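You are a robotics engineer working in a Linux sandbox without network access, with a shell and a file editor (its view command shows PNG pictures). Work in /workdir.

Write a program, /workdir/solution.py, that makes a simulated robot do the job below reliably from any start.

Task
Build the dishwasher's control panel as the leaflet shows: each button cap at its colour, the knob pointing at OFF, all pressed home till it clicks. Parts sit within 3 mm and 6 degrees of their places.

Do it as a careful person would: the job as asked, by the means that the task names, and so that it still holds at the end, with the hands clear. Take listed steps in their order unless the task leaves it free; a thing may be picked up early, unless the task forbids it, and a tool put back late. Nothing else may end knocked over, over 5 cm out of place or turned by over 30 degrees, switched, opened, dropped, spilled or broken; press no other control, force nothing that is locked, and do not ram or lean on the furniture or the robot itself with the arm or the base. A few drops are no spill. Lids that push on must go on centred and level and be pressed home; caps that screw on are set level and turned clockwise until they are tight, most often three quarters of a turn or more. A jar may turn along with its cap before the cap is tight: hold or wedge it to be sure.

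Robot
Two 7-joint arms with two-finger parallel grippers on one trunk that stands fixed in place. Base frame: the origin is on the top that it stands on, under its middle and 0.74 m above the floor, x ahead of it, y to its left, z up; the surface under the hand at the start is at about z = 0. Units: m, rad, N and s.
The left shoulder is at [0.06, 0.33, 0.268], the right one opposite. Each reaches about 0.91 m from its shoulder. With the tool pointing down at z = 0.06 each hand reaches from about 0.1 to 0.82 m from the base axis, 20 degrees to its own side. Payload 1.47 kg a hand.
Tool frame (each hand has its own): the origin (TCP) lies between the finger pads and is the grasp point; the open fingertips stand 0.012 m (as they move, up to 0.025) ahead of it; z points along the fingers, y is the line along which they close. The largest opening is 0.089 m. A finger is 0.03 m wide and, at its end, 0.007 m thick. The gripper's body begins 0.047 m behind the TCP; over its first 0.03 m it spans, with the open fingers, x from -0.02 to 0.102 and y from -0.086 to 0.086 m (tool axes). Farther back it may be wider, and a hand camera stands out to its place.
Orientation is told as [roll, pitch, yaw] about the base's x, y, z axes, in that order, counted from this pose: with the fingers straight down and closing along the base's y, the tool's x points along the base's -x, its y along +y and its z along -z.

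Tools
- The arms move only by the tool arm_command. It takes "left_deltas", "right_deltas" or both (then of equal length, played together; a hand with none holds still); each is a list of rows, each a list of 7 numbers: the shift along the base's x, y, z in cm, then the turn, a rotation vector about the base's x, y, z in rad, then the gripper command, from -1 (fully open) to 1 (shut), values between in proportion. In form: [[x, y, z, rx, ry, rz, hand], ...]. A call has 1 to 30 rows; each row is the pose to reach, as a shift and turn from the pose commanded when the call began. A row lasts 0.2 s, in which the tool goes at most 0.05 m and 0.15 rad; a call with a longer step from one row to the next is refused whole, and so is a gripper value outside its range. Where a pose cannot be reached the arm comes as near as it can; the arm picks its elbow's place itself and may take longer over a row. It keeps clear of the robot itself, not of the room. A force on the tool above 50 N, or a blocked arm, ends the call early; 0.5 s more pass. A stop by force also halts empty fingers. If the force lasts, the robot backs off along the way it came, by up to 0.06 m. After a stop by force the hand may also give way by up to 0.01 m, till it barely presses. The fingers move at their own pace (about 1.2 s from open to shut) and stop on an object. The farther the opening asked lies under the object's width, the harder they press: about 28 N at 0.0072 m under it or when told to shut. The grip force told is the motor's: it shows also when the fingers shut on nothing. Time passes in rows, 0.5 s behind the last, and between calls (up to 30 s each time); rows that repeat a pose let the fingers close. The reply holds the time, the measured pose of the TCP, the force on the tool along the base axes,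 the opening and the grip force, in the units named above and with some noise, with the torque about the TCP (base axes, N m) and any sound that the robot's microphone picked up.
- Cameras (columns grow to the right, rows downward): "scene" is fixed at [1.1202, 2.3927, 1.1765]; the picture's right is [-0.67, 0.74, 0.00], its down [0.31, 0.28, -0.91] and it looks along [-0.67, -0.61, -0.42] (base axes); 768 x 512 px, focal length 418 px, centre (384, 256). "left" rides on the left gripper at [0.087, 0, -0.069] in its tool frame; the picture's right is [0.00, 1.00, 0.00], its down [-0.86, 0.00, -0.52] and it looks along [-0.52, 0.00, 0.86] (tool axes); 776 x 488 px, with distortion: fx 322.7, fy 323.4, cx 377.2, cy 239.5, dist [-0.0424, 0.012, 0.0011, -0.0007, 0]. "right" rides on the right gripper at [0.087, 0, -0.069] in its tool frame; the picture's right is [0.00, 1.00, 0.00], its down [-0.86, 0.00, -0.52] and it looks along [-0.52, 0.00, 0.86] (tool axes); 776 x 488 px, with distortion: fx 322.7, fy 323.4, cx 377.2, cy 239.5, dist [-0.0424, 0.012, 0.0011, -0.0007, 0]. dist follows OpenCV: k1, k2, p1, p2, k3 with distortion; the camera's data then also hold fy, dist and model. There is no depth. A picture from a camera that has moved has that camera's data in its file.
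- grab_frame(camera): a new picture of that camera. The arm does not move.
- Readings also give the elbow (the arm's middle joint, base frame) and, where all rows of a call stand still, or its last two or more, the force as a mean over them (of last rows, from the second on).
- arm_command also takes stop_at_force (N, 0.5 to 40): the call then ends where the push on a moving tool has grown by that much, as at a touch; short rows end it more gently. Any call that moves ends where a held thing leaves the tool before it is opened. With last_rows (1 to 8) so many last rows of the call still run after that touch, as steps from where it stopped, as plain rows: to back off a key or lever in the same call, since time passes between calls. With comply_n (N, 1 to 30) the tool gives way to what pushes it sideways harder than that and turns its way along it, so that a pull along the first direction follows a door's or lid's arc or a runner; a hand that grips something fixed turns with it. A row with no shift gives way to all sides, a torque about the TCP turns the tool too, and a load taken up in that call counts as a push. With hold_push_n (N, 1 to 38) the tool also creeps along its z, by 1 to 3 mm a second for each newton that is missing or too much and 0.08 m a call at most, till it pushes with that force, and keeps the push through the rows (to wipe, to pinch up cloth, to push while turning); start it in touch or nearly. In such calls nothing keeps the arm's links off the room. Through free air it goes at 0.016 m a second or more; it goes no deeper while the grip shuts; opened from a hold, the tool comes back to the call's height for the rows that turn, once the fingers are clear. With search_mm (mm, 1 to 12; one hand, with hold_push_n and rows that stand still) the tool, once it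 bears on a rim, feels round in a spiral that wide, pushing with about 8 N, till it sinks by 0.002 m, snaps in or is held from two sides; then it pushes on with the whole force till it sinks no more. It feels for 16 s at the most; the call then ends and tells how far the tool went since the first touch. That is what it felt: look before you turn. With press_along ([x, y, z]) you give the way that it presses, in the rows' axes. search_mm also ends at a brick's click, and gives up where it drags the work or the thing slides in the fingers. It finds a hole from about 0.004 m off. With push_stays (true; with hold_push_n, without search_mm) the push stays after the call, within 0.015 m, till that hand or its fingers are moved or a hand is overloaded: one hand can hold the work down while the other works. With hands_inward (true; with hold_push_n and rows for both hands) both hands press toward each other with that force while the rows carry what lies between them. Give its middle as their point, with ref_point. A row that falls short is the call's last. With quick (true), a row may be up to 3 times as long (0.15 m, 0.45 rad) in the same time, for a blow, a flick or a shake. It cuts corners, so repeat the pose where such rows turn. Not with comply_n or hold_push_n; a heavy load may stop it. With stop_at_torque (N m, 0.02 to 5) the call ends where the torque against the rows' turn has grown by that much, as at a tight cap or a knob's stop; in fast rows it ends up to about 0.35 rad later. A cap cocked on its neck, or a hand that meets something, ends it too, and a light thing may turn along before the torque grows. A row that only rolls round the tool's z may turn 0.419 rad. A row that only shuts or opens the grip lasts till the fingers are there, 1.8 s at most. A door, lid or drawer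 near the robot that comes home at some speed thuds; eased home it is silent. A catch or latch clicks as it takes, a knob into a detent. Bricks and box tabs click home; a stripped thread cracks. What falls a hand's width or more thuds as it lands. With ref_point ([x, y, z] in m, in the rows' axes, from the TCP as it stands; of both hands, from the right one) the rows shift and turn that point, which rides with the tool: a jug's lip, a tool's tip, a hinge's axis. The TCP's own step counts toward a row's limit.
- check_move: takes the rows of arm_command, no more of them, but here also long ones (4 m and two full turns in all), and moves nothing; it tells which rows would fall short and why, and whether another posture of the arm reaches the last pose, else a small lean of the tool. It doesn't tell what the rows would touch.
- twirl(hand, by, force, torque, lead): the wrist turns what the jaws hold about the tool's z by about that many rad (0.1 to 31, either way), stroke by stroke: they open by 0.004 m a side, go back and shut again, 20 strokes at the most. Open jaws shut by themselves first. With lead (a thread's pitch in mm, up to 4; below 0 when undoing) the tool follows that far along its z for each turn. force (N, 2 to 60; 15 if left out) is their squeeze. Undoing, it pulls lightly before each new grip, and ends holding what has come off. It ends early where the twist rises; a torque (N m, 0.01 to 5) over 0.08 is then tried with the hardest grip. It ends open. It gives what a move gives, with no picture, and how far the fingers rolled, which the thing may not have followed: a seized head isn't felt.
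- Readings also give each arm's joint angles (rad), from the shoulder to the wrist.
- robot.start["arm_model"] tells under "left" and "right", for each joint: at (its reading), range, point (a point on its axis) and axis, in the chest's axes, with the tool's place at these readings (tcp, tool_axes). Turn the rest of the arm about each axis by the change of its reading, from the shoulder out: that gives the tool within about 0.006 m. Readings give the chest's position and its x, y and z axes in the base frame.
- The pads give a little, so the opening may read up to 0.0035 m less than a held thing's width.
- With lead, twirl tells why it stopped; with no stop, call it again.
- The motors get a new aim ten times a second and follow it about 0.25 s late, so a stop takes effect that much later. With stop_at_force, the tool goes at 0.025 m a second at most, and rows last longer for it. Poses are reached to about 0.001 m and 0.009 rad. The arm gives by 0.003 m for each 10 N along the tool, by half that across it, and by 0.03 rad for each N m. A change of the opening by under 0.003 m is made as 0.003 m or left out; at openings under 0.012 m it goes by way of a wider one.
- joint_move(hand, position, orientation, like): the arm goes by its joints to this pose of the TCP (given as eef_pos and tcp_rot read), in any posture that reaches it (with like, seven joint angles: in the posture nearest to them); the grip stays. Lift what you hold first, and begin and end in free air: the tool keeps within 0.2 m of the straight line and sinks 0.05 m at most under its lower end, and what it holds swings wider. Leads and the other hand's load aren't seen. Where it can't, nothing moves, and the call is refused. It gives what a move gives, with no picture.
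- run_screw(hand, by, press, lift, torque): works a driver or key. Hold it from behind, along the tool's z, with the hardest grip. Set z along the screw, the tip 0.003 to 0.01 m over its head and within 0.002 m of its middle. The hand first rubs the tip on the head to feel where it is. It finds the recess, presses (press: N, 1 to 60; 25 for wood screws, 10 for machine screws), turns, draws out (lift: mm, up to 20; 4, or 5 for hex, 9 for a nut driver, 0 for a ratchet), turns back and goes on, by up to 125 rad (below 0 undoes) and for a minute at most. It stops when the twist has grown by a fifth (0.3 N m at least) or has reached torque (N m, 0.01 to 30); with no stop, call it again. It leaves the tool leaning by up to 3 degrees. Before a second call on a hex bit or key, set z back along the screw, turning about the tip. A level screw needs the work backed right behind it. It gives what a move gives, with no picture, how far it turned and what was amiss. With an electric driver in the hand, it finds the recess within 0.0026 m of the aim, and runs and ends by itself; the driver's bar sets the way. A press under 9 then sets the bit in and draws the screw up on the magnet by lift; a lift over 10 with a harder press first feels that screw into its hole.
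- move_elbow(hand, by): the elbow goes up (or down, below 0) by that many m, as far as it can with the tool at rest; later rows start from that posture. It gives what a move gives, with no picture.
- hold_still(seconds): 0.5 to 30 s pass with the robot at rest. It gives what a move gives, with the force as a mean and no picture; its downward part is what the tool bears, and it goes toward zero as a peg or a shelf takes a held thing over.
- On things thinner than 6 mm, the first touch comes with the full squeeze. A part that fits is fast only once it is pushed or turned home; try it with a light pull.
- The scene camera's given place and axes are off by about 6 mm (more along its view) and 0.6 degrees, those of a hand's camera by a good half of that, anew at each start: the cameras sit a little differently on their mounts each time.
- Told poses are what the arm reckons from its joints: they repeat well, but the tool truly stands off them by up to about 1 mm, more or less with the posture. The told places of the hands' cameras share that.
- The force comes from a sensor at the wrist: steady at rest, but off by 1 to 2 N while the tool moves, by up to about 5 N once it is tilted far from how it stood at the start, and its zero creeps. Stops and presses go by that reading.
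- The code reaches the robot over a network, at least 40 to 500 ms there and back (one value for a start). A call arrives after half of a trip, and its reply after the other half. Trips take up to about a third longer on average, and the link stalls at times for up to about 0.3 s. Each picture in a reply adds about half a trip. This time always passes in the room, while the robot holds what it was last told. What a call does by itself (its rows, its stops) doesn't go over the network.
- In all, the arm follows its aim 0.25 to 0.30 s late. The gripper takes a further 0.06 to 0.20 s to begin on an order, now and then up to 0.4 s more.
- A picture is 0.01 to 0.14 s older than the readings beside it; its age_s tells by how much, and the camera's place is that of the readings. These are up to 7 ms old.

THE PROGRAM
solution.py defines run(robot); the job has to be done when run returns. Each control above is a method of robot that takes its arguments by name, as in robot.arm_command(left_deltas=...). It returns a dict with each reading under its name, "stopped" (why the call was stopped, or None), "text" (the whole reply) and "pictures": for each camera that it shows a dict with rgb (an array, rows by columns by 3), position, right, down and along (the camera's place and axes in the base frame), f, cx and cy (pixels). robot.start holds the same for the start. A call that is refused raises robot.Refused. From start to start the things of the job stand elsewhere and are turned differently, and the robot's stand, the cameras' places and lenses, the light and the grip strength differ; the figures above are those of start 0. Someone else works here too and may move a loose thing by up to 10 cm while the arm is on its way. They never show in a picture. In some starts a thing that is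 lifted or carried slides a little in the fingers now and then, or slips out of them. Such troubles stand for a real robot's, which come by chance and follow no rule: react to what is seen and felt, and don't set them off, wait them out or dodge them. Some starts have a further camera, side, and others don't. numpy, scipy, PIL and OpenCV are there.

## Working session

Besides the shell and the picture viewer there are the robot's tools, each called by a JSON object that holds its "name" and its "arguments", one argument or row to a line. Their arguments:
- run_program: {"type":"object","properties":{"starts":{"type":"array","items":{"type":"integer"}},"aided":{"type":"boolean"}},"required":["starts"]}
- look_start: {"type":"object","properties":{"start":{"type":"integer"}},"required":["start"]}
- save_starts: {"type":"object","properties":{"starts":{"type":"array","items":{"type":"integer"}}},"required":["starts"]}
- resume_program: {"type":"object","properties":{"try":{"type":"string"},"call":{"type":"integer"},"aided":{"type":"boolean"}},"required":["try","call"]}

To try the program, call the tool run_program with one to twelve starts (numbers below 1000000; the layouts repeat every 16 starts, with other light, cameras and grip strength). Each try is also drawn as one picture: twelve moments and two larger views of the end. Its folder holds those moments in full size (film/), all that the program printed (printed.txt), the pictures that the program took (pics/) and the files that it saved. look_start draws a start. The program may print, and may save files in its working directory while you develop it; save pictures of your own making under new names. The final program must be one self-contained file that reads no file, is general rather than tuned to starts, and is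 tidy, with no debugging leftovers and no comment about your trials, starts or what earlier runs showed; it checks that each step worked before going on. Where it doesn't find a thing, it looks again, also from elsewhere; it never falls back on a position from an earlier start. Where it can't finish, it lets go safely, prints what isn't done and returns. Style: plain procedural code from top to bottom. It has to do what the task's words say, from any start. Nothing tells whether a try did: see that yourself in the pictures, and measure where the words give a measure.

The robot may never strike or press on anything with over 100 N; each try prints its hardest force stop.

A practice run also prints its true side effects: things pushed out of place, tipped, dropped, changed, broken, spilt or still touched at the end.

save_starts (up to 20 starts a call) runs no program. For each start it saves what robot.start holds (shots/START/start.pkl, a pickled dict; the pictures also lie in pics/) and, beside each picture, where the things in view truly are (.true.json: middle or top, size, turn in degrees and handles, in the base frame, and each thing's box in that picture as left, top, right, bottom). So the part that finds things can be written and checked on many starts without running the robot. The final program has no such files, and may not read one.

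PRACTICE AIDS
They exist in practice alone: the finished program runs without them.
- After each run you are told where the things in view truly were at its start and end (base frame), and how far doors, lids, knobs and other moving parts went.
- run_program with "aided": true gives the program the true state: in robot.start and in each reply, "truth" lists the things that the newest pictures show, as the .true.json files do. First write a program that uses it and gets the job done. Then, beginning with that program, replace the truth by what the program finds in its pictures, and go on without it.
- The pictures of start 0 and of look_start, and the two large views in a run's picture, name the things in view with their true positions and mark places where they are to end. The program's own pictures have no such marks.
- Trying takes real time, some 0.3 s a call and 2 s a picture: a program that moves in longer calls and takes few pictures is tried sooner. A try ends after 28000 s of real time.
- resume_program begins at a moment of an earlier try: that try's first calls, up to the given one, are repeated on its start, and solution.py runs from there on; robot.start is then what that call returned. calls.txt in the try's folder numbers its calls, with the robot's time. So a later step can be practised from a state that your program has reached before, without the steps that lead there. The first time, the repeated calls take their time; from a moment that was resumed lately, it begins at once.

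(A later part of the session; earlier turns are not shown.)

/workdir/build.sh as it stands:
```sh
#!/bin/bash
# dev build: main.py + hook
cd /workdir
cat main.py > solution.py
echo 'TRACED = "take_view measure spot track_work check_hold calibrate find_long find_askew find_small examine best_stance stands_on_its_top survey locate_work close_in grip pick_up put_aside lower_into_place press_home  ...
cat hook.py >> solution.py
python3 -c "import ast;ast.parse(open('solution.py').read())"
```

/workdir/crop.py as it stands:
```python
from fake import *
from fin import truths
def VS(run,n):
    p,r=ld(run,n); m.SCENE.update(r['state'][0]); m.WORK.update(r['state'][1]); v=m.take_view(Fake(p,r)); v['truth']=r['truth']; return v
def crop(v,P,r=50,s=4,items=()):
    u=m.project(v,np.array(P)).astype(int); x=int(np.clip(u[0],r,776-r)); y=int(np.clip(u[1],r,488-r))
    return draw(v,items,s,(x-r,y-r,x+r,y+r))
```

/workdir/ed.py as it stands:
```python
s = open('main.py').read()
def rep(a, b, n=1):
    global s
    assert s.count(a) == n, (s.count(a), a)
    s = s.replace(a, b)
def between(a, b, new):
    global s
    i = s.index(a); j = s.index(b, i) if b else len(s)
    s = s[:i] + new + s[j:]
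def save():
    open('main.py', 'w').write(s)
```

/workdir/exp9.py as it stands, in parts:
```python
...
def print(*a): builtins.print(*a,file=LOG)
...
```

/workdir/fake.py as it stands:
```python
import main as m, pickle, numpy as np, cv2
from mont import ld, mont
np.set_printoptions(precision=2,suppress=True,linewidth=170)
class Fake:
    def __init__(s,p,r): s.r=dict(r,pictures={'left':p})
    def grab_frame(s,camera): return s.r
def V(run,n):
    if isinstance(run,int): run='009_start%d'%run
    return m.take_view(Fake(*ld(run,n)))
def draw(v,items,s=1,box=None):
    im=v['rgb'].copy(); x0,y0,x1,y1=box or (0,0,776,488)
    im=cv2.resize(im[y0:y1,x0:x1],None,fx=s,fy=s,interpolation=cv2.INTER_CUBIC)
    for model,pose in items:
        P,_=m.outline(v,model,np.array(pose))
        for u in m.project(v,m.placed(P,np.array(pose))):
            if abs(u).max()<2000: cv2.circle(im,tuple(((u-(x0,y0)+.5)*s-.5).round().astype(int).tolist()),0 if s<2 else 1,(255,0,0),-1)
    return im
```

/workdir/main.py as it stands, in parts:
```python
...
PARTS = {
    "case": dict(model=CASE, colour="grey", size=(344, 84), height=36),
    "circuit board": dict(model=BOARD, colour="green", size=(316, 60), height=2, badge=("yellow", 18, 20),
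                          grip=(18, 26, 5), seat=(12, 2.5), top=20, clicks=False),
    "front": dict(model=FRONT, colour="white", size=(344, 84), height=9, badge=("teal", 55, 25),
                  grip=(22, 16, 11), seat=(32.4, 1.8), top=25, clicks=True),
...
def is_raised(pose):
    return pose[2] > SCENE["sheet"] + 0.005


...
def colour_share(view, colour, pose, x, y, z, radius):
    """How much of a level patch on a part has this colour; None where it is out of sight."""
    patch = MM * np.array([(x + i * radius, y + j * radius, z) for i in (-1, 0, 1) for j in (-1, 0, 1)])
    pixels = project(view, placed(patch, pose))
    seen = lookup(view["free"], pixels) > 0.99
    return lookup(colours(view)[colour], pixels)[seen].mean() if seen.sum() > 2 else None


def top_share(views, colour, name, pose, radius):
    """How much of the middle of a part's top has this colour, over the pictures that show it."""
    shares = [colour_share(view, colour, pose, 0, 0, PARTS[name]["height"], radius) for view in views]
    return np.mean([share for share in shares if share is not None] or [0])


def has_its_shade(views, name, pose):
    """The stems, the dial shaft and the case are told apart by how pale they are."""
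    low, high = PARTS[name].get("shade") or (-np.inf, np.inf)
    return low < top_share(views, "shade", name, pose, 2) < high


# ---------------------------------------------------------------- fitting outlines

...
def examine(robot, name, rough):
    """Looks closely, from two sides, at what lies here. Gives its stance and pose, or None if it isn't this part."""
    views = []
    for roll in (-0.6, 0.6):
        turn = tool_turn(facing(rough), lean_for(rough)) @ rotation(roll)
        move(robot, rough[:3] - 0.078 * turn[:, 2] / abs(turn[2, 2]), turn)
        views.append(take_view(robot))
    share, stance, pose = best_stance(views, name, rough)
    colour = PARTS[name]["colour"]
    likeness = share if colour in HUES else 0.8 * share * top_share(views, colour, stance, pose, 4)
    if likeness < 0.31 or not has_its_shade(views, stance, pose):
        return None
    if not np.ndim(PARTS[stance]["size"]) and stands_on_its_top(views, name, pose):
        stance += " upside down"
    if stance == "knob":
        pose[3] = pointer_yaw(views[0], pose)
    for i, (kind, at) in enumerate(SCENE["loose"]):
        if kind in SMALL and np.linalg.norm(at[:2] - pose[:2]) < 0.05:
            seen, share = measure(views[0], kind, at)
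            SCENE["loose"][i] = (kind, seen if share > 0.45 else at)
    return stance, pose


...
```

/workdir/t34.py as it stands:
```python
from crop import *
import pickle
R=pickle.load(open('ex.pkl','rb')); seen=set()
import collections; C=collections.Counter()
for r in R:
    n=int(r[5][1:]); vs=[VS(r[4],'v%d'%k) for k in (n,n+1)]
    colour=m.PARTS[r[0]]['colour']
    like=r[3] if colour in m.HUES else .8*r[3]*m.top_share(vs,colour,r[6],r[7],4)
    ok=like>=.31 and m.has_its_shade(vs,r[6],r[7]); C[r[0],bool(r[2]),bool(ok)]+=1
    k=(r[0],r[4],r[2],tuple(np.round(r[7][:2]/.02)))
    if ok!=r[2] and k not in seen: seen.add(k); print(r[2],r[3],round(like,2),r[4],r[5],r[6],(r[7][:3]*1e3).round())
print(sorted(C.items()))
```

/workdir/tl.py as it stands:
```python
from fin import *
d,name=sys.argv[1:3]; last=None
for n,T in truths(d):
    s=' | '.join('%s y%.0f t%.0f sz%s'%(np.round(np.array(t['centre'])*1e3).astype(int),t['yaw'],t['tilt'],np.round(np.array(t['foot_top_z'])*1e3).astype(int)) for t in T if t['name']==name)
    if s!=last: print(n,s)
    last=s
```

```bash
cd /workdir; python3 summ.py runs/018* | cut -c1-150 | grep -v 'put_aside.*True\|put_aside.*False'
```

```text
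018_start0 #818 t1154 The control panel is built.
     relay, 119: L127 7N #65 t96 arm 4 7 (646.2 184.6 56.0) F [-0.4, -0.2
     INJECT light guide 0.017 0.23
     light guide, -14: L235 find_small  = [light guide lying, P(858.8 238.5 8.1 y2.0 p0.0)]
     light guide, -14: L258 tip_over [, light guide lying, P(600.9 319.4 8.1 y0.0 p0.0)]
     light guide, -14: L289 find_small  = [light guide, P(600.1 319.5 8.1 y-0.2 p0.0)]
     INJECT buzzer 0.007 0.07
     buzzer, 54: L370 find_small  = [buzzer lying, P(754.8 188.8 8.1 y90.6 p0.0)]
     buzzer, 54: L392 tip_over [, buzzer lying, P(600.4 319.3 8.1 y-0.0 p0.0)]
     buzzer, 54: L421 find_small  = [buzzer upside down, P(594.2 320.4 8.1 y0.0 p0.0)]
     buzzer, 54: L443 tip_over [, buzzer upside down, P(599.8 320.2 8.1 y0.0 p0.0)]
     buzzer, 54: L470 find_small  = [buzzer lying, P(593.6 317.9 8.1 y180.0 p0.0)]
     buzzer, 54: L496 tip_over [, buzzer lying, P(599.5 320.3 8.1 y0.0 p0.0)]
     buzzer, 54: L529 find_small  = [buzzer, P(593.3 319.7 8.1 y0.0 p0.0)]
     INJECT stem 0.014 0.37
     stem, -44: L616 find_small  = [stem lying, P(774.8 182.0 8.1 y12.3 p0.0)]
     stem, -44: L629 grip  = None
     stem, -44: L646 find_small  = [stem lying, P(775.5 179.5 8.1 y9.3 p0.0)]
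     stem, -44: L668 tip_over [, stem lying, P(599.8 320.1 8.1 y0.0 p0.0)]
     stem, -44: L697 find_small  = [stem, P(599.2 319.5 8.1 y0.0 p0.0)]
     INJECT stem 0.032 0.22
     stem, -98: L827 find_small  = [stem lying, P(883.8 142.1 8.1 y-24.5 p0.0)]
     stem, -98: L850 tip_over [, stem lying, P(599.8 320.7 8.1 y0.0 p0.0)]
     stem, -98: L879 find_small  = [stem, P(598.8 320.7 8.1 y0.0 p0.0)]
     INJECT dial shaft 0.033 0.02
     dial shaft, -132: L969 find_small  = [dial shaft, P(305.4 158.4 8.1 y0.0 p0.0)]
     INJECT red cap 0.02 0.37
     red cap, -44: L1113 find_small  = [red cap, P(281.1 311.9 8.1 y0.0 p0.0)]
     yellow cap, -71: L1189 7N #702 t1002 arm 5 7 (467.4 184.9 81.0) F [-0.6, 1
     INJECT green cap 0.009 0.42
     green cap, -98: L1249 find_small  = [green cap, P(338.2 315.8 8.1 y0.0 p0.0)]
     INJECT knob 0.037 0.19
     knob, -132: L1339 find_small  = [knob, P(286.0 234.5 8.1 y-0.4 p0.0)]
018_start1 #711 t1016 The control panel is built.
     INJECT light guide 0.039 0.35
     light guide, -14: L228 find_small  = [light guide, P(827.8 227.8 9.4 y18.5 p0.0)]
     INJECT buzzer 0.011 0.06
     buzzer, 54: L321 find_small  = [buzzer, P(763.0 248.9 9.4 y0.0 p0.0)]
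     INJECT stem 0.013 0.36
     stem, -44: L410 find_small  = [stem lying, P(720.4 200.1 9.4 y39.8 p0.0)]
     stem, -44: L432 tip_over [, stem lying, P(599.8 322.2 9.4 y0.0 p0.0)]
     stem, -44: L462 find_small  = [stem, P(598.4 321.6 9.4 y0.0 p0.0)]
     INJECT stem 0.019 0.5
     stem, -98: L586 find_small  = [stem lying, P(878.5 165.0 9.4 y7.1 p0.0)]
     stem, -98: L612 tip_over [, stem lying, P(601.0 321.9 9.4 y0.0 p0.0)]
     stem, -98: L645 find_small  = [stem, P(600.0 322.0 9.4 y0.0 p0.0)]
     INJECT dial shaft 0.01 0.22
     dial shaft, -132: L732 find_small  = [dial shaft lying, P(341.4 137.5 9.4 y136.5 p0.0)]
     dial shaft, -132: L754 tip_over [, dial shaft lying, P(599.9 321.3 9.4 y-0.0 p0.0)]
     dial shaft, -132: L784 find_small  = [dial shaft, P(597.7 320.4 9.4 y0.0 p0.0)]
     INJECT red cap 0.04 0.46
     red cap, -44: L934 find_small  = [red cap, P(274.9 311.1 9.4 y0.0 p0.0)]
     INJECT green cap 0.027 0.32
     green cap, -98: L1068 find_small  = [green cap, P(324.3 306.4 9.4 y0.0 p0.0)]
     INJECT knob 0.016 0.22
     knob, -132: L1159 find_small  = [knob, P(281.3 231.0 9.4 y-0.3 p0.0)]
     knob, -132: L1182 hold change [0.0, 0.0, 0.0, 1.9, 0.0, 0.1]
018_start5 #791 t1100 The control panel is built.
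     circuit board, 0: L78 7N #33 t59 arm 9 7 (549.1 184.1 50.8) F [0.0, 0.1, 
     INJECT light guide 0.017 0.09
     light guide, -14: L221 find_small  = [light guide lying, P(849.1 245.0 9.4 y16.6 p0.0)]
     light guide, -14: L247 tip_over [, light guide lying, P(601.6 320.4 9.4 y0.0 p0.0)]
     light guide, -14: L275 find_small  = [light guide, P(601.4 320.2 9.4 y0.0 p0.0)]
     INJECT buzzer 0.034 0.12
     buzzer, 54: L365 find_small  = [buzzer lying, P(776.0 251.9 9.4 y55.7 p0.0)]
     buzzer, 54: L391 tip_over [, buzzer lying, P(601.6 320.0 9.4 y0.0 p0.0)]
     buzzer, 54: L420 find_small  = [buzzer, P(594.8 319.0 9.4 y0.0 p0.0)]
     INJECT stem 0.023 0.14
     stem, -44: L509 examine  = None
     stem, -44: L519 examine  = None
     stem, -44: L529 examine  = None
     stem, -44: L539 examine  = None
     stem, -44: L550 find_small  = [stem lying, P(758.8 71.7 9.4 y25.3 p0.0)]
     stem, -44: L572 tip_over [, stem lying, P(600.8 321.1 9.4 y0.0 p0.0)]
     stem, -44: L605 find_small  = [stem, P(601.3 320.9 9.4 y0.0 p0.0)]
     INJECT stem 0.033 0.09
     stem, -98: L740 find_small  = [stem lying, P(832.7 218.1 9.4 y164.8 p0.0)]
     stem, -98: L763 tip_over [, stem lying, P(599.6 320.5 9.4 y0.0 p0.0)]
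     stem, -98: L793 find_small  = [stem, P(600.4 322.7 9.4 y0.0 p0.0)]
     INJECT dial shaft 0.019 0.23
     dial shaft, -132: L880 find_small  = [dial shaft lying, P(342.5 138.9 9.4 y143.6 p0.0)]
     dial shaft, -132: L905 tip_over [, dial shaft lying, P(600.5 320.3 9.4 y-0.0 p0.0)]
     dial shaft, -132: L934 find_small  = [dial shaft, P(599.2 320.3 9.4 y0.0 p0.0)]
     front, 0: L1005 hold change [-1.6, 0.0, 0.7, 0.0, 0.1, 0.0]
     INJECT red cap 0.029 0.15
     red cap, -44: L1072 find_small  = [red cap, P(271.3 303.4 9.4 y0.0 p0.0)]
     INJECT green cap 0.027 0.34
     green cap, -98: L1210 find_small  = [green cap, P(329.5 307.2 9.4 y0.0 p0.0)]
     INJECT knob 0.002 0.43
     knob, -132: L1295 find_small  = [knob, P(301.9 233.0 9.4 y-0.3 p0.0)]
018_start9 #944 t1444 FAILED buzzer 54.2
FAILED stem -44
The control panel is built.
     circuit board, 0: L83 7N #38 t64 arm 9 7 (550.1 184.7 52.2) F [-0.3, 0.1,
     INJECT light guide 0.0 0.15
     light guide, -14: L227 find_small  = [light guide lying, P(844.1 244.7 10.0 y283.8 p0.0)]
     light guide, -14: L249 tip_over [, light guide lying, P(601.5 320.4 10.0 y-0.0 p0.0)]
     light guide, -14: L276 find_small  = [light guide, P(602.1 321.0 10.0 y0.0 p0.0)]
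     buzzer, 54: L323 close_in  = None
     buzzer, 54: L341 find_small  = [buzzer, P(820.3 206.5 10.0 y0.0 p0.0)]
     INJECT buzzer 0.027 0.49
     buzzer, 54: #200 t312 arm 4  (812.3 207.8 114.3) F [-0.3, 0.3, 0.3] o0.0  stopped in row 1 (left hand): the held thing left the tool;
     buzzer, 54: L381 examine  = None
     buzzer, 54: L391 examine  = None
     buzzer, 54: L401 examine  = None
     buzzer, 54: L432 examine  = None
     buzzer, 54: L444 examine  = None
     buzzer, 54: L456 examine  = None
     buzzer, 54: L466 examine  = None
     buzzer, 54: L478 examine  = None
     buzzer, 54: L498 examine  = None
     buzzer, 54: L511 examine  = None
     buzzer, 54: L521 examine  = None
     buzzer, 54: L531 examine  = None
     buzzer, 54: L541 examine  = None
     buzzer, 54: L564 examine  = None
     buzzer, 54: L578 examine  = None
     buzzer, 54: L599 examine  = None
     buzzer, 54: L614 examine  = None
     buzzer, 54: L624 examine  = None
     buzzer, 54: L639 examine  = None
     buzzer, 54: L649 examine  = None
     buzzer, 54: L674 examine  = None
     buzzer, 54: L692 examine  = None
     buzzer, 54: L693 find_small  = None
     buzzer, 54: L694 pick_up  = None
     INJECT stem 0.013 0.23
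     stem, -44: L739 find_small  = [stem lying, P(781.3 178.8 10.0 y83.2 p0.0)]
     stem, -44: L752 grip  = None
     stem, -44: L769 find_small  = [stem lying, P(781.2 177.5 10.0 y83.8 p0.0)]
     stem, -44: L782 grip  = None
     stem, -44: L799 find_small  = [stem lying, P(781.2 178.2 10.0 y82.7 p0.0)]
     stem, -44: L814 grip  = None
     stem, -44: L831 find_small  = [stem lying, P(781.1 178.3 10.0 y83.9 p0.0)]
     stem, -44: L846 grip  = None
     stem, -44: L863 find_small  = [stem lying, P(781.2 179.1 10.0 y82.8 p0.0)]
     stem, -44: L878 grip  = None
     stem, -44: L895 find_small  = [stem lying, P(781.1 178.0 10.0 y84.0 p0.0)]
     stem, -44: L910 grip  = None
     stem, -44: L927 find_small  = [stem lying, P(781.3 178.7 10.0 y83.7 p0.0)]
     stem, -44: L942 grip  = None
     stem, -44: L959 find_small  = [stem lying, P(781.4 178.5 10.0 y83.6 p0.0)]
     stem, -44: L974 grip  = None
     stem, -44: L991 find_small  = [stem lying, P(781.2 178.4 10.0 y83.0 p0.0)]
     stem, -44: L1006 grip  = None
     stem, -44: L1023 find_small  = [stem lying, P(781.2 178.0 10.0 y83.2 p0.0)]
     stem, -44: L1034 grip  = None
     stem, -44: L1035 pick_up  = None
     INJECT stem 0.014 0.42
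     stem, -98: L1128 find_small  = [stem lying, P(816.0 143.3 10.0 y136.0 p0.0)]
     stem, -98: L1154 tip_over [, stem lying, P(600.7 320.0 10.0 y0.0 p0.0)]
     stem, -98: L1184 find_small  = [stem, P(603.3 320.1 10.0 y0.0 p0.0)]
     INJECT dial shaft 0.033 0.26
     dial shaft, -132: L1266 find_small  = [dial shaft lying, P(340.9 162.7 10.0 y180.6 p0.0)]
     dial shaft, -132: L1288 tip_over [, dial shaft lying, P(601.1 320.8 10.0 y-0.0 p0.0)]
     dial shaft, -132: L1318 find_small  = [dial shaft, P(600.7 321.1 10.0 y0.0 p0.0)]
     dial shaft, -132: #682 t1093 arm 2  (600.8 320.8 113.3) F [0.3, -0.3, 0.5] o0.0  stopped in row 2 (left hand): the held thing left the tool;
     dial shaft, -132: L1354 find_small  = [dial shaft, P(601.0 320.7 10.0 y0.0 p0.0)]
     front, 0: L1429 hold change [-2.1, 0.0, 1.1, 0.0, -0.1, -0.1]
     front, 0: L1437 7N #741 t1170 arm 5 7 (556.5 184.8 83.1) F [0.0, 0.
     front, 0: L1448 7N #751 t1182 arm 4 7 (555.2 184.8 78.6) F [-1.3, 0
     INJECT red cap 0.015 0.11
     red cap, -44: L1508 find_small  = [red cap, P(271.1 305.3 10.0 y0.0 p0.0)]
     INJECT green cap 0.016 0.09
     green cap, -98: L1637 find_small  = [green cap, P(313.9 314.3 10.0 y0.0 p0.0)]
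     INJECT knob 0.023 0.09
     knob, -132: L1728 find_small  = [knob, P(283.6 233.7 10.0 y0.5 p0.0)]
     knob, -132: L1751 hold change [0.0, 0.0, 0.0, -7.5, 0.0, -0.3]
```

```bash
cd /workdir; sed -n 362,425p runs/018_start9/log.txt | grep -v ' arm ' | cut -c1-160; sed -n 740,783p runs/018_start9/log.txt | grep -v 'best_st\|PIC'| cut -c1-160; python3 tl.py runs/018_start9 buzzer | head -20
```

```text
  < lower_into_place  = [False, [(-3.9 -0.0 35.4), R[  0.  -19.8 180. ]]] 
  > put_aside [, buzzer, buzzer, [(-3.9 -0.0 35.4), R[  0.  -19.8 180. ]]]
  < put_aside  = [P(820.8 207.0 10.0 y0.0 p0.0), False] 
  > pick_up [, buzzer, None, P(820.8 207.0 10.0 y0.0 p0.0)]
    > find_small [, buzzer, P(820.8 207.0 10.0 y0.0 p0.0)]
        #206 PIC v33 False
      > best_stance [[v33], buzzer, P(789.0 275.0 10.0 y0.0 p0.0)]
      < best_stance  = [0.579, buzzer, P(789.1 276.1 10.0 y0.0 p0.0)] 
      > examine [, buzzer, P(789.1 276.1 10.0 y0.0 p0.0)]
          #208 PIC v34 False
          #210 PIC v35 False
        > best_stance [[v34, v35], buzzer, P(789.1 276.1 10.0 y0.0 p0.0)]
        < best_stance  = [0.605, buzzer, P(788.2 274.5 10.0 y0.0 p0.0)] 
      < examine  = None 
      > best_stance [[v33], buzzer, P(687.4 218.0 24.0 y0.0 p0.0)]
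      < best_stance  = [0.513, buzzer lying, P(686.4 217.1 24.0 y-0.1 p0.0)] 
      > examine [, buzzer, P(686.4 217.1 24.0 y-0.1 p0.0)]
          #212 PIC v36 False
          #214 PIC v37 False
        > best_stance [[v36, v37], buzzer, P(686.4 217.1 24.0 y-0.1 p0.0)]
        < best_stance  = [0.359, buzzer lying, P(684.6 218.5 30.3 y0.2 p0.0)] 
      < examine  = None 
      > best_stance [[v33], buzzer, P(687.4 153.5 24.0 y-22.5 p0.0)]
      < best_stance  = [0.667, buzzer lying, P(686.7 148.5 24.0 y0.5 p0.0)] 
      > examine [, buzzer, P(686.7 148.5 24.0 y0.5 p0.0)]
          #216 PIC v38 False
          #218 PIC v39 False
        > best_stance [[v38, v39], buzzer, P(686.7 148.5 24.0 y0.5 p0.0)]
        < best_stance  = [0.346, buzzer lying, P(685.3 146.1 24.5 y-0.1 p0.0)] 
      < examine  = None 
      > best_stance [[v33], buzzer, P(661.9 219.5 24.0 y-22.5 p0.0)]
      < best_stance  = [0.333, buzzer lying, P(663.2 217.4 24.0 y178.2 p0.0)] 
      > best_stance [[v33], buzzer, P(645.4 219.5 24.0 y0.0 p0.0)]
      < best_stance  = [0.289, buzzer, P(645.4 217.6 24.0 y0.0 p0.0)] 
      > best_stance [[v33], buzzer, P(642.4 219.5 24.0 y-22.5 p0.0)]
      < best_stance  = [0.289, buzzer, P(645.4 217.6 24.0 y0.0 p0.0)] 
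      > best_stance [[v33], buzzer, P(622.9 219.5 24.0 y0.0 p0.0)]
      < best_stance  = [0.308, buzzer lying, P(623.1 220.6 24.0 y-0.5 p0.0)] 
      > best_stance [[v33], buzzer, P(606.4 219.5 24.0 y-22.5 p0.0)]
      < best_stance  = [0.289, buzzer, P(605.4 217.8 24.0 y-22.5 p0.0)] 
      > best_stance [[v33], buzzer, P(604.9 219.5 24.0 y0.0 p0.0)]
      < best_stance  = [0.289, buzzer, P(604.6 217.7 24.0 y0.0 p0.0)] 
      > best_stance [[v33], buzzer, P(751.5 -20.5 10.0 y0.0 p0.0)]
      < best_stance  = [0.231, buzzer lying, P(752.6 -17.9 10.0 y6.6 p0.0)] 
      > best_stance [[v33], buzzer, P(577.9 219.5 24.0 y-67.5 p0.0)]
      < best_stance  = [0.367, buzzer, P(574.1 223.8 24.0 y0.0 p0.0)] 
      > best_stance [[v33], buzzer, P(574.9 219.5 24.0 y0.0 p0.0)]
      < best_stance  = [0.367, buzzer, P(574.1 223.8 24.0 y0.0 p0.0)] 
        #221 PIC v40 False
      > best_stance [[v40], buzzer, P(460.6 187.0 24.0 y0.0 p0.0)]
      < best_stance  = [0.789, buzzer, P(460.2 186.6 24.0 y0.0 p0.0)] 
      > examine [, buzzer, P(460.2 186.6 24.0 y0.0 p0.0)]
    > close_in [, stem lying, P(781.3 178.8 10.0 y83.2 p0.0), 0, True]
      #339 t587 arm 2  (760.8 177.8 115.2) F [-0.1, 0.6, -0.3] o88.7  
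      #340 t588 arm 4  (764.9 180.7 115.8) F [0.1, 0.8, 0.0] o38.0  
      #341 t589 arm 2  (765.1 181.0 75.3) F [0.0, 0.6, 0.3] o38.0  
      < measure [v90, stem lying, P(781.3 178.8 10.0 y83.2 p0.0)] = [P(781.3 178.1 10.0 y84.2 p0.0), 0.500] 
    < close_in  = [P(781.3 178.1 10.0 y-95.8 p0.0), [-0.101, 0.252, -0.010]] 
    > grip [, stem lying, P(781.3 178.1 10.0 y-95.8 p0.0), [-0.101, 0.252, -0.010]]
      #343 t590 arm 1  (764.5 180.6 74.7) F [-0.1, 0.5, -0.4] o38.0  
      #344 t591 arm 1  (765.6 178.9 75.2) F [0.0, 0.6, -0.1] o38.0  
      #345 t592 arm 1  (764.8 179.8 75.1) F [0.0, 0.3, 0.2] o38.0  
      #346 t595 arm 8 5 (765.5 179.8 43.5) F [-0.9, 0.7, 0.5] o38.0  stopped in row 8 (left hand): the force on the tool changed 
    < grip  = None 
    #347 t596 arm 4  (765.2 180.5 115.8) F [0.0, 0.1, -0.1] o38.0  
    > find_small [, stem, P(781.3 178.8 10.0 y83.2 p0.0)]
      #348 t598 arm 1  (765.4 180.5 116.2) F [0.0, 0.3, -0.2] o88.7  
      #349 t600 arm 3  (699.8 178.2 211.8) F [-0.2, 0.5, -0.4] o88.7  
      > examine [, stem, P(781.3 177.8 10.0 y84.4 p0.0)]
        #351 t604 arm 6  (762.4 177.0 89.2) F [0.1, 0.4, 0.4] o88.7  
        #353 t608 arm 10  (761.0 177.7 88.1) F [-0.2, 0.3, 0.2] o88.7  
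        < measure [v92, stem, P(795.1 161.4 10.0 y0.0 p0.0)] = [P(795.2 159.4 10.0 y0.0 p0.0), 0.519] 
      < examine  = [stem lying, P(781.2 177.5 10.0 y83.8 p0.0)] 
    < find_small  = [stem lying, P(781.2 177.5 10.0 y83.8 p0.0)] 
    > close_in [, stem lying, P(781.2 177.5 10.0 y83.8 p0.0), 1, True]
      #355 t611 arm 2  (760.6 177.9 115.2) F [-0.1, 0.3, -0.4] o88.7  
      #356 t612 arm 4  (764.5 179.2 116.0) F [0.1, 0.4, 0.3] o38.3  
      #357 t614 arm 2  (765.0 179.2 75.4) F [0.2, 0.4, 0.0] o38.3  
      < measure [v94, stem lying, P(781.2 177.5 10.0 y83.8 p0.0)] = [P(781.3 178.3 10.0 y84.1 p0.0), 0.460] 
    < close_in  = [P(781.3 178.3 10.0 y-95.9 p0.0), [-0.103, 0.253, -0.010]] 
    > grip [, stem lying, P(781.3 178.3 10.0 y-95.9 p0.0), [-0.103, 0.253, -0.010]]
      #359 t615 arm 1  (764.6 180.9 75.0) F [-0.4, 0.7, -0.5] o38.3  
      #360 t616 arm 1  (765.6 179.6 75.1) F [0.0, 0.4, 0.0] o38.3  
      #361 t616 arm 1  (765.5 179.7 75.0) F [-0.1, 0.4, 0.2] o38.3  
      #362 t619 arm 7 5 (765.6 179.6 43.5) F [-0.2, 0.5, 0.4] o38.3  stopped in row 7 (left hand): the force on the tool changed 
    < grip  = None 
    #363 t620 arm 4  (764.7 179.1 115.7) F [-0.1, 0.3, -0.3] o38.3  
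v1 
v3 [760 240  17] y180 t0 sz[ 9 25]
v4 
v5 [760 240  17] y180 t0 sz[ 9 25]
v6 
v7 [760 240  17] y180 t0 sz[ 9 25]
v8 
v11 [760 240  17] y180 t0 sz[ 9 25]
v16 
v17 [760 240  17] y180 t0 sz[ 9 25]
v24 
v28 [812 211  17] y180 t0 sz[ 9 25]
v29 [820 207  17] y180 t0 sz[ 9 25]
v33 [788 274  17] y-168 t0 sz[ 9 25]
v38 
v39 [788 274  17] y-168 t0 sz[ 9 25]
v40 
v52 [788 274  17] y-168 t0 sz[ 9 25]
v53 
v62 [788 274  17] y-168 t0 sz[ 9 25]
```

```bash
cd /workdir && cat > t35.py <<'E'
from crop import *
from PIL import Image
p=np.array([.7882,.2745,.01,0,0]); vs=[VS('018_start9',n) for n in ('v34','v35')]
print([m.top_share([v],'black','buzzer',p,4) for v in vs],[m.top_share([v],'shade','buzzer',p,4) for v in vs])
ims=[np.array(crop(v,p[:3]+[0,0,.01],70,4,[(m.PARTS['buzzer']['bare'],p)])) for v in vs]
q=np.array([.7813,.1781,.01,1.47,0])
ims+=[np.array(crop(VS('018_start9',n),q[:3],140,2,[(m.PARTS['stem lying']['model'],q)])) for n in ('v90','v92')]
Image.fromarray(np.vstack([np.hstack(ims[:2]),np.hstack(ims[2:])])).save('z.png')
E
python3 t35.py
```

```text
[np.float32(0.8888889), np.float32(0.33333334)] [np.float32(0.3513161), np.float32(0.5855497)]
```

View /workdir/z.png

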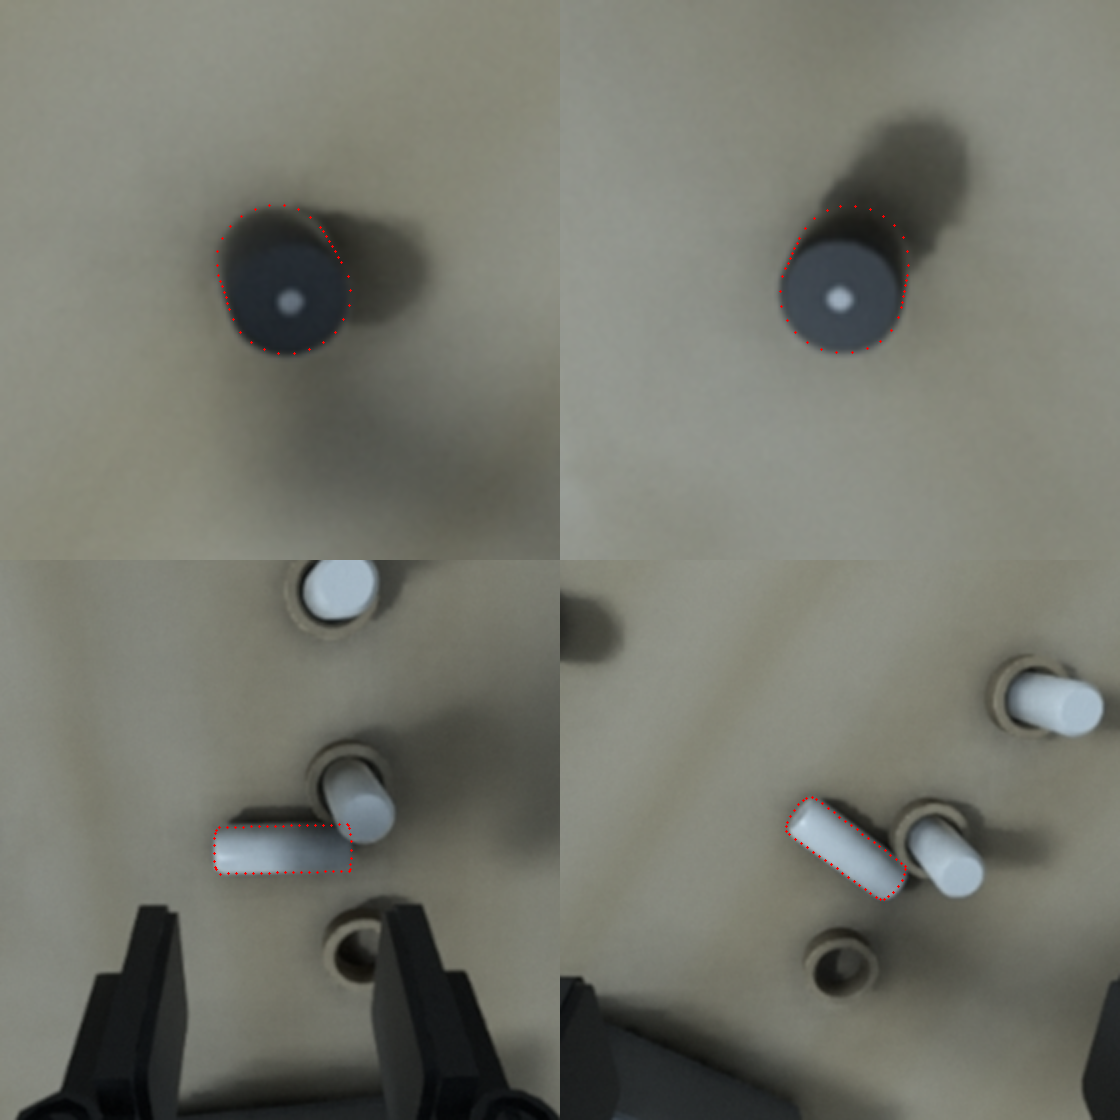

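```bash
cd /workdir && python3 - <<'E'
from ed import *
between('def top_share(','# ---------------------------------------------------------------- fitting outlines','''def has_its_shade(views, name, pose, leeway=1.0):
    """The stems, the dial shaft and the case are told apart by how pale their tops are."""
    low, high = PARTS[name].get("shade") or (-np.inf, np.inf)
    shades = [colour_share(view, "shade", pose, 0, 0, PARTS[name]["height"], 2) for view in views]
    return low / leeway < np.mean([shade for shade in shades if shade is not None] or [0]) < high * leeway


''')
between('''    colour = PARTS[name]["colour"]
    likeness''','''    if not np.ndim(PARTS[stance]["size"]) and stands''','''    # The dark sockets and corners inside the case are easily taken for a black part.
    least = {"black": 0.58 if is_raised(pose) else 0.39, "plain": 0.39}.get(PARTS[name]["colour"], 0.31)
    if share < least or not has_its_shade(views, stance, pose, 1.1):
        return None
''')
save()
s=open('t34.py').read()
s=s.replace("like=r[3] if colour in m.HUES else .8*r[3]*m.top_share(vs,colour,r[6],r[7],4)","like=r[3]").replace("ok=like>=.31 and m.has_its_shade(vs,r[6],r[7])","ok=like>={'black': 0.58 if m.is_raised(r[7]) else 0.39, 'plain': 0.39}.get(colour, 0.31) and m.has_its_shade(vs,r[6],r[7],1.1)")
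open('t34.py','w').write(s)
E
python3 t34.py; ./build.sh; cp main.py main_v6.py
```

```text
False 0.746 0.75 016_start1 v110 knob [318. 203.  10.]
True 0.262 0.26 016_start1 v114 knob lying [600. 323.  10.]
False 0.606 0.61 016_start9 v86 knob [337. 205.  10.]
True 0.269 0.27 016_start9 v94 knob lying [600. 324.  10.]
True 0.305 0.3 017_start0 v47 light guide [599. 309.   8.]
False 0.367 0.37 017_start0 v59 light guide [610. 303.   8.]
True 0.197 0.2 017_start0 v103 buzzer [603. 315.   8.]
False 0.462 0.46 017_start0 v105 buzzer lying [530. 322.   8.]
False 0.51 0.51 017_start0 v179 stem lying [777.  -3.   8.]
False 0.5 0.5 017_start0 v219 stem lying [792.  -5.   8.]
False 0.358 0.36 017_start1 v27 light guide lying [517. 169.  30.]
False 0.449 0.45 017_start1 v305 dial shaft lying [420. 289.  10.]
False 0.39 0.39 017_start1 v313 dial shaft lying [371. 290.  10.]
True 0.296 0.3 017_start7 v198 stem [598. 320.   9.]
False 0.44 0.44 017_start7 v243 dial shaft [602. 319.   9.]
False 0.698 0.7 017_start9 v118 dial shaft [599. 321.   9.]
[(('buzzer', False, False), 90), (('buzzer', False, True), 1), (('buzzer', True, False), 1), (('buzzer', True, True), 8), (('dial shaft', False, False), 42), (('dial shaft', False, True), 11), (('dial shaft', True, True), 8), (('green cap', True, True), 4), (('knob', False, True), 2), (('knob', True, False), 3), (('knob', True, True), 55), (('light guide', False, False), 1), (('light guide', False, True), 3), (('light guide', True, False), 3), (('light guide', True, True), 47), (('red cap', True, True), 2), (('relay', False, False), 1), (('relay', True, True), 52), (('stem', False, False), 60), (('stem', False, True), 15), (('stem', True, False), 2), (('stem', True, True), 38)]
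```

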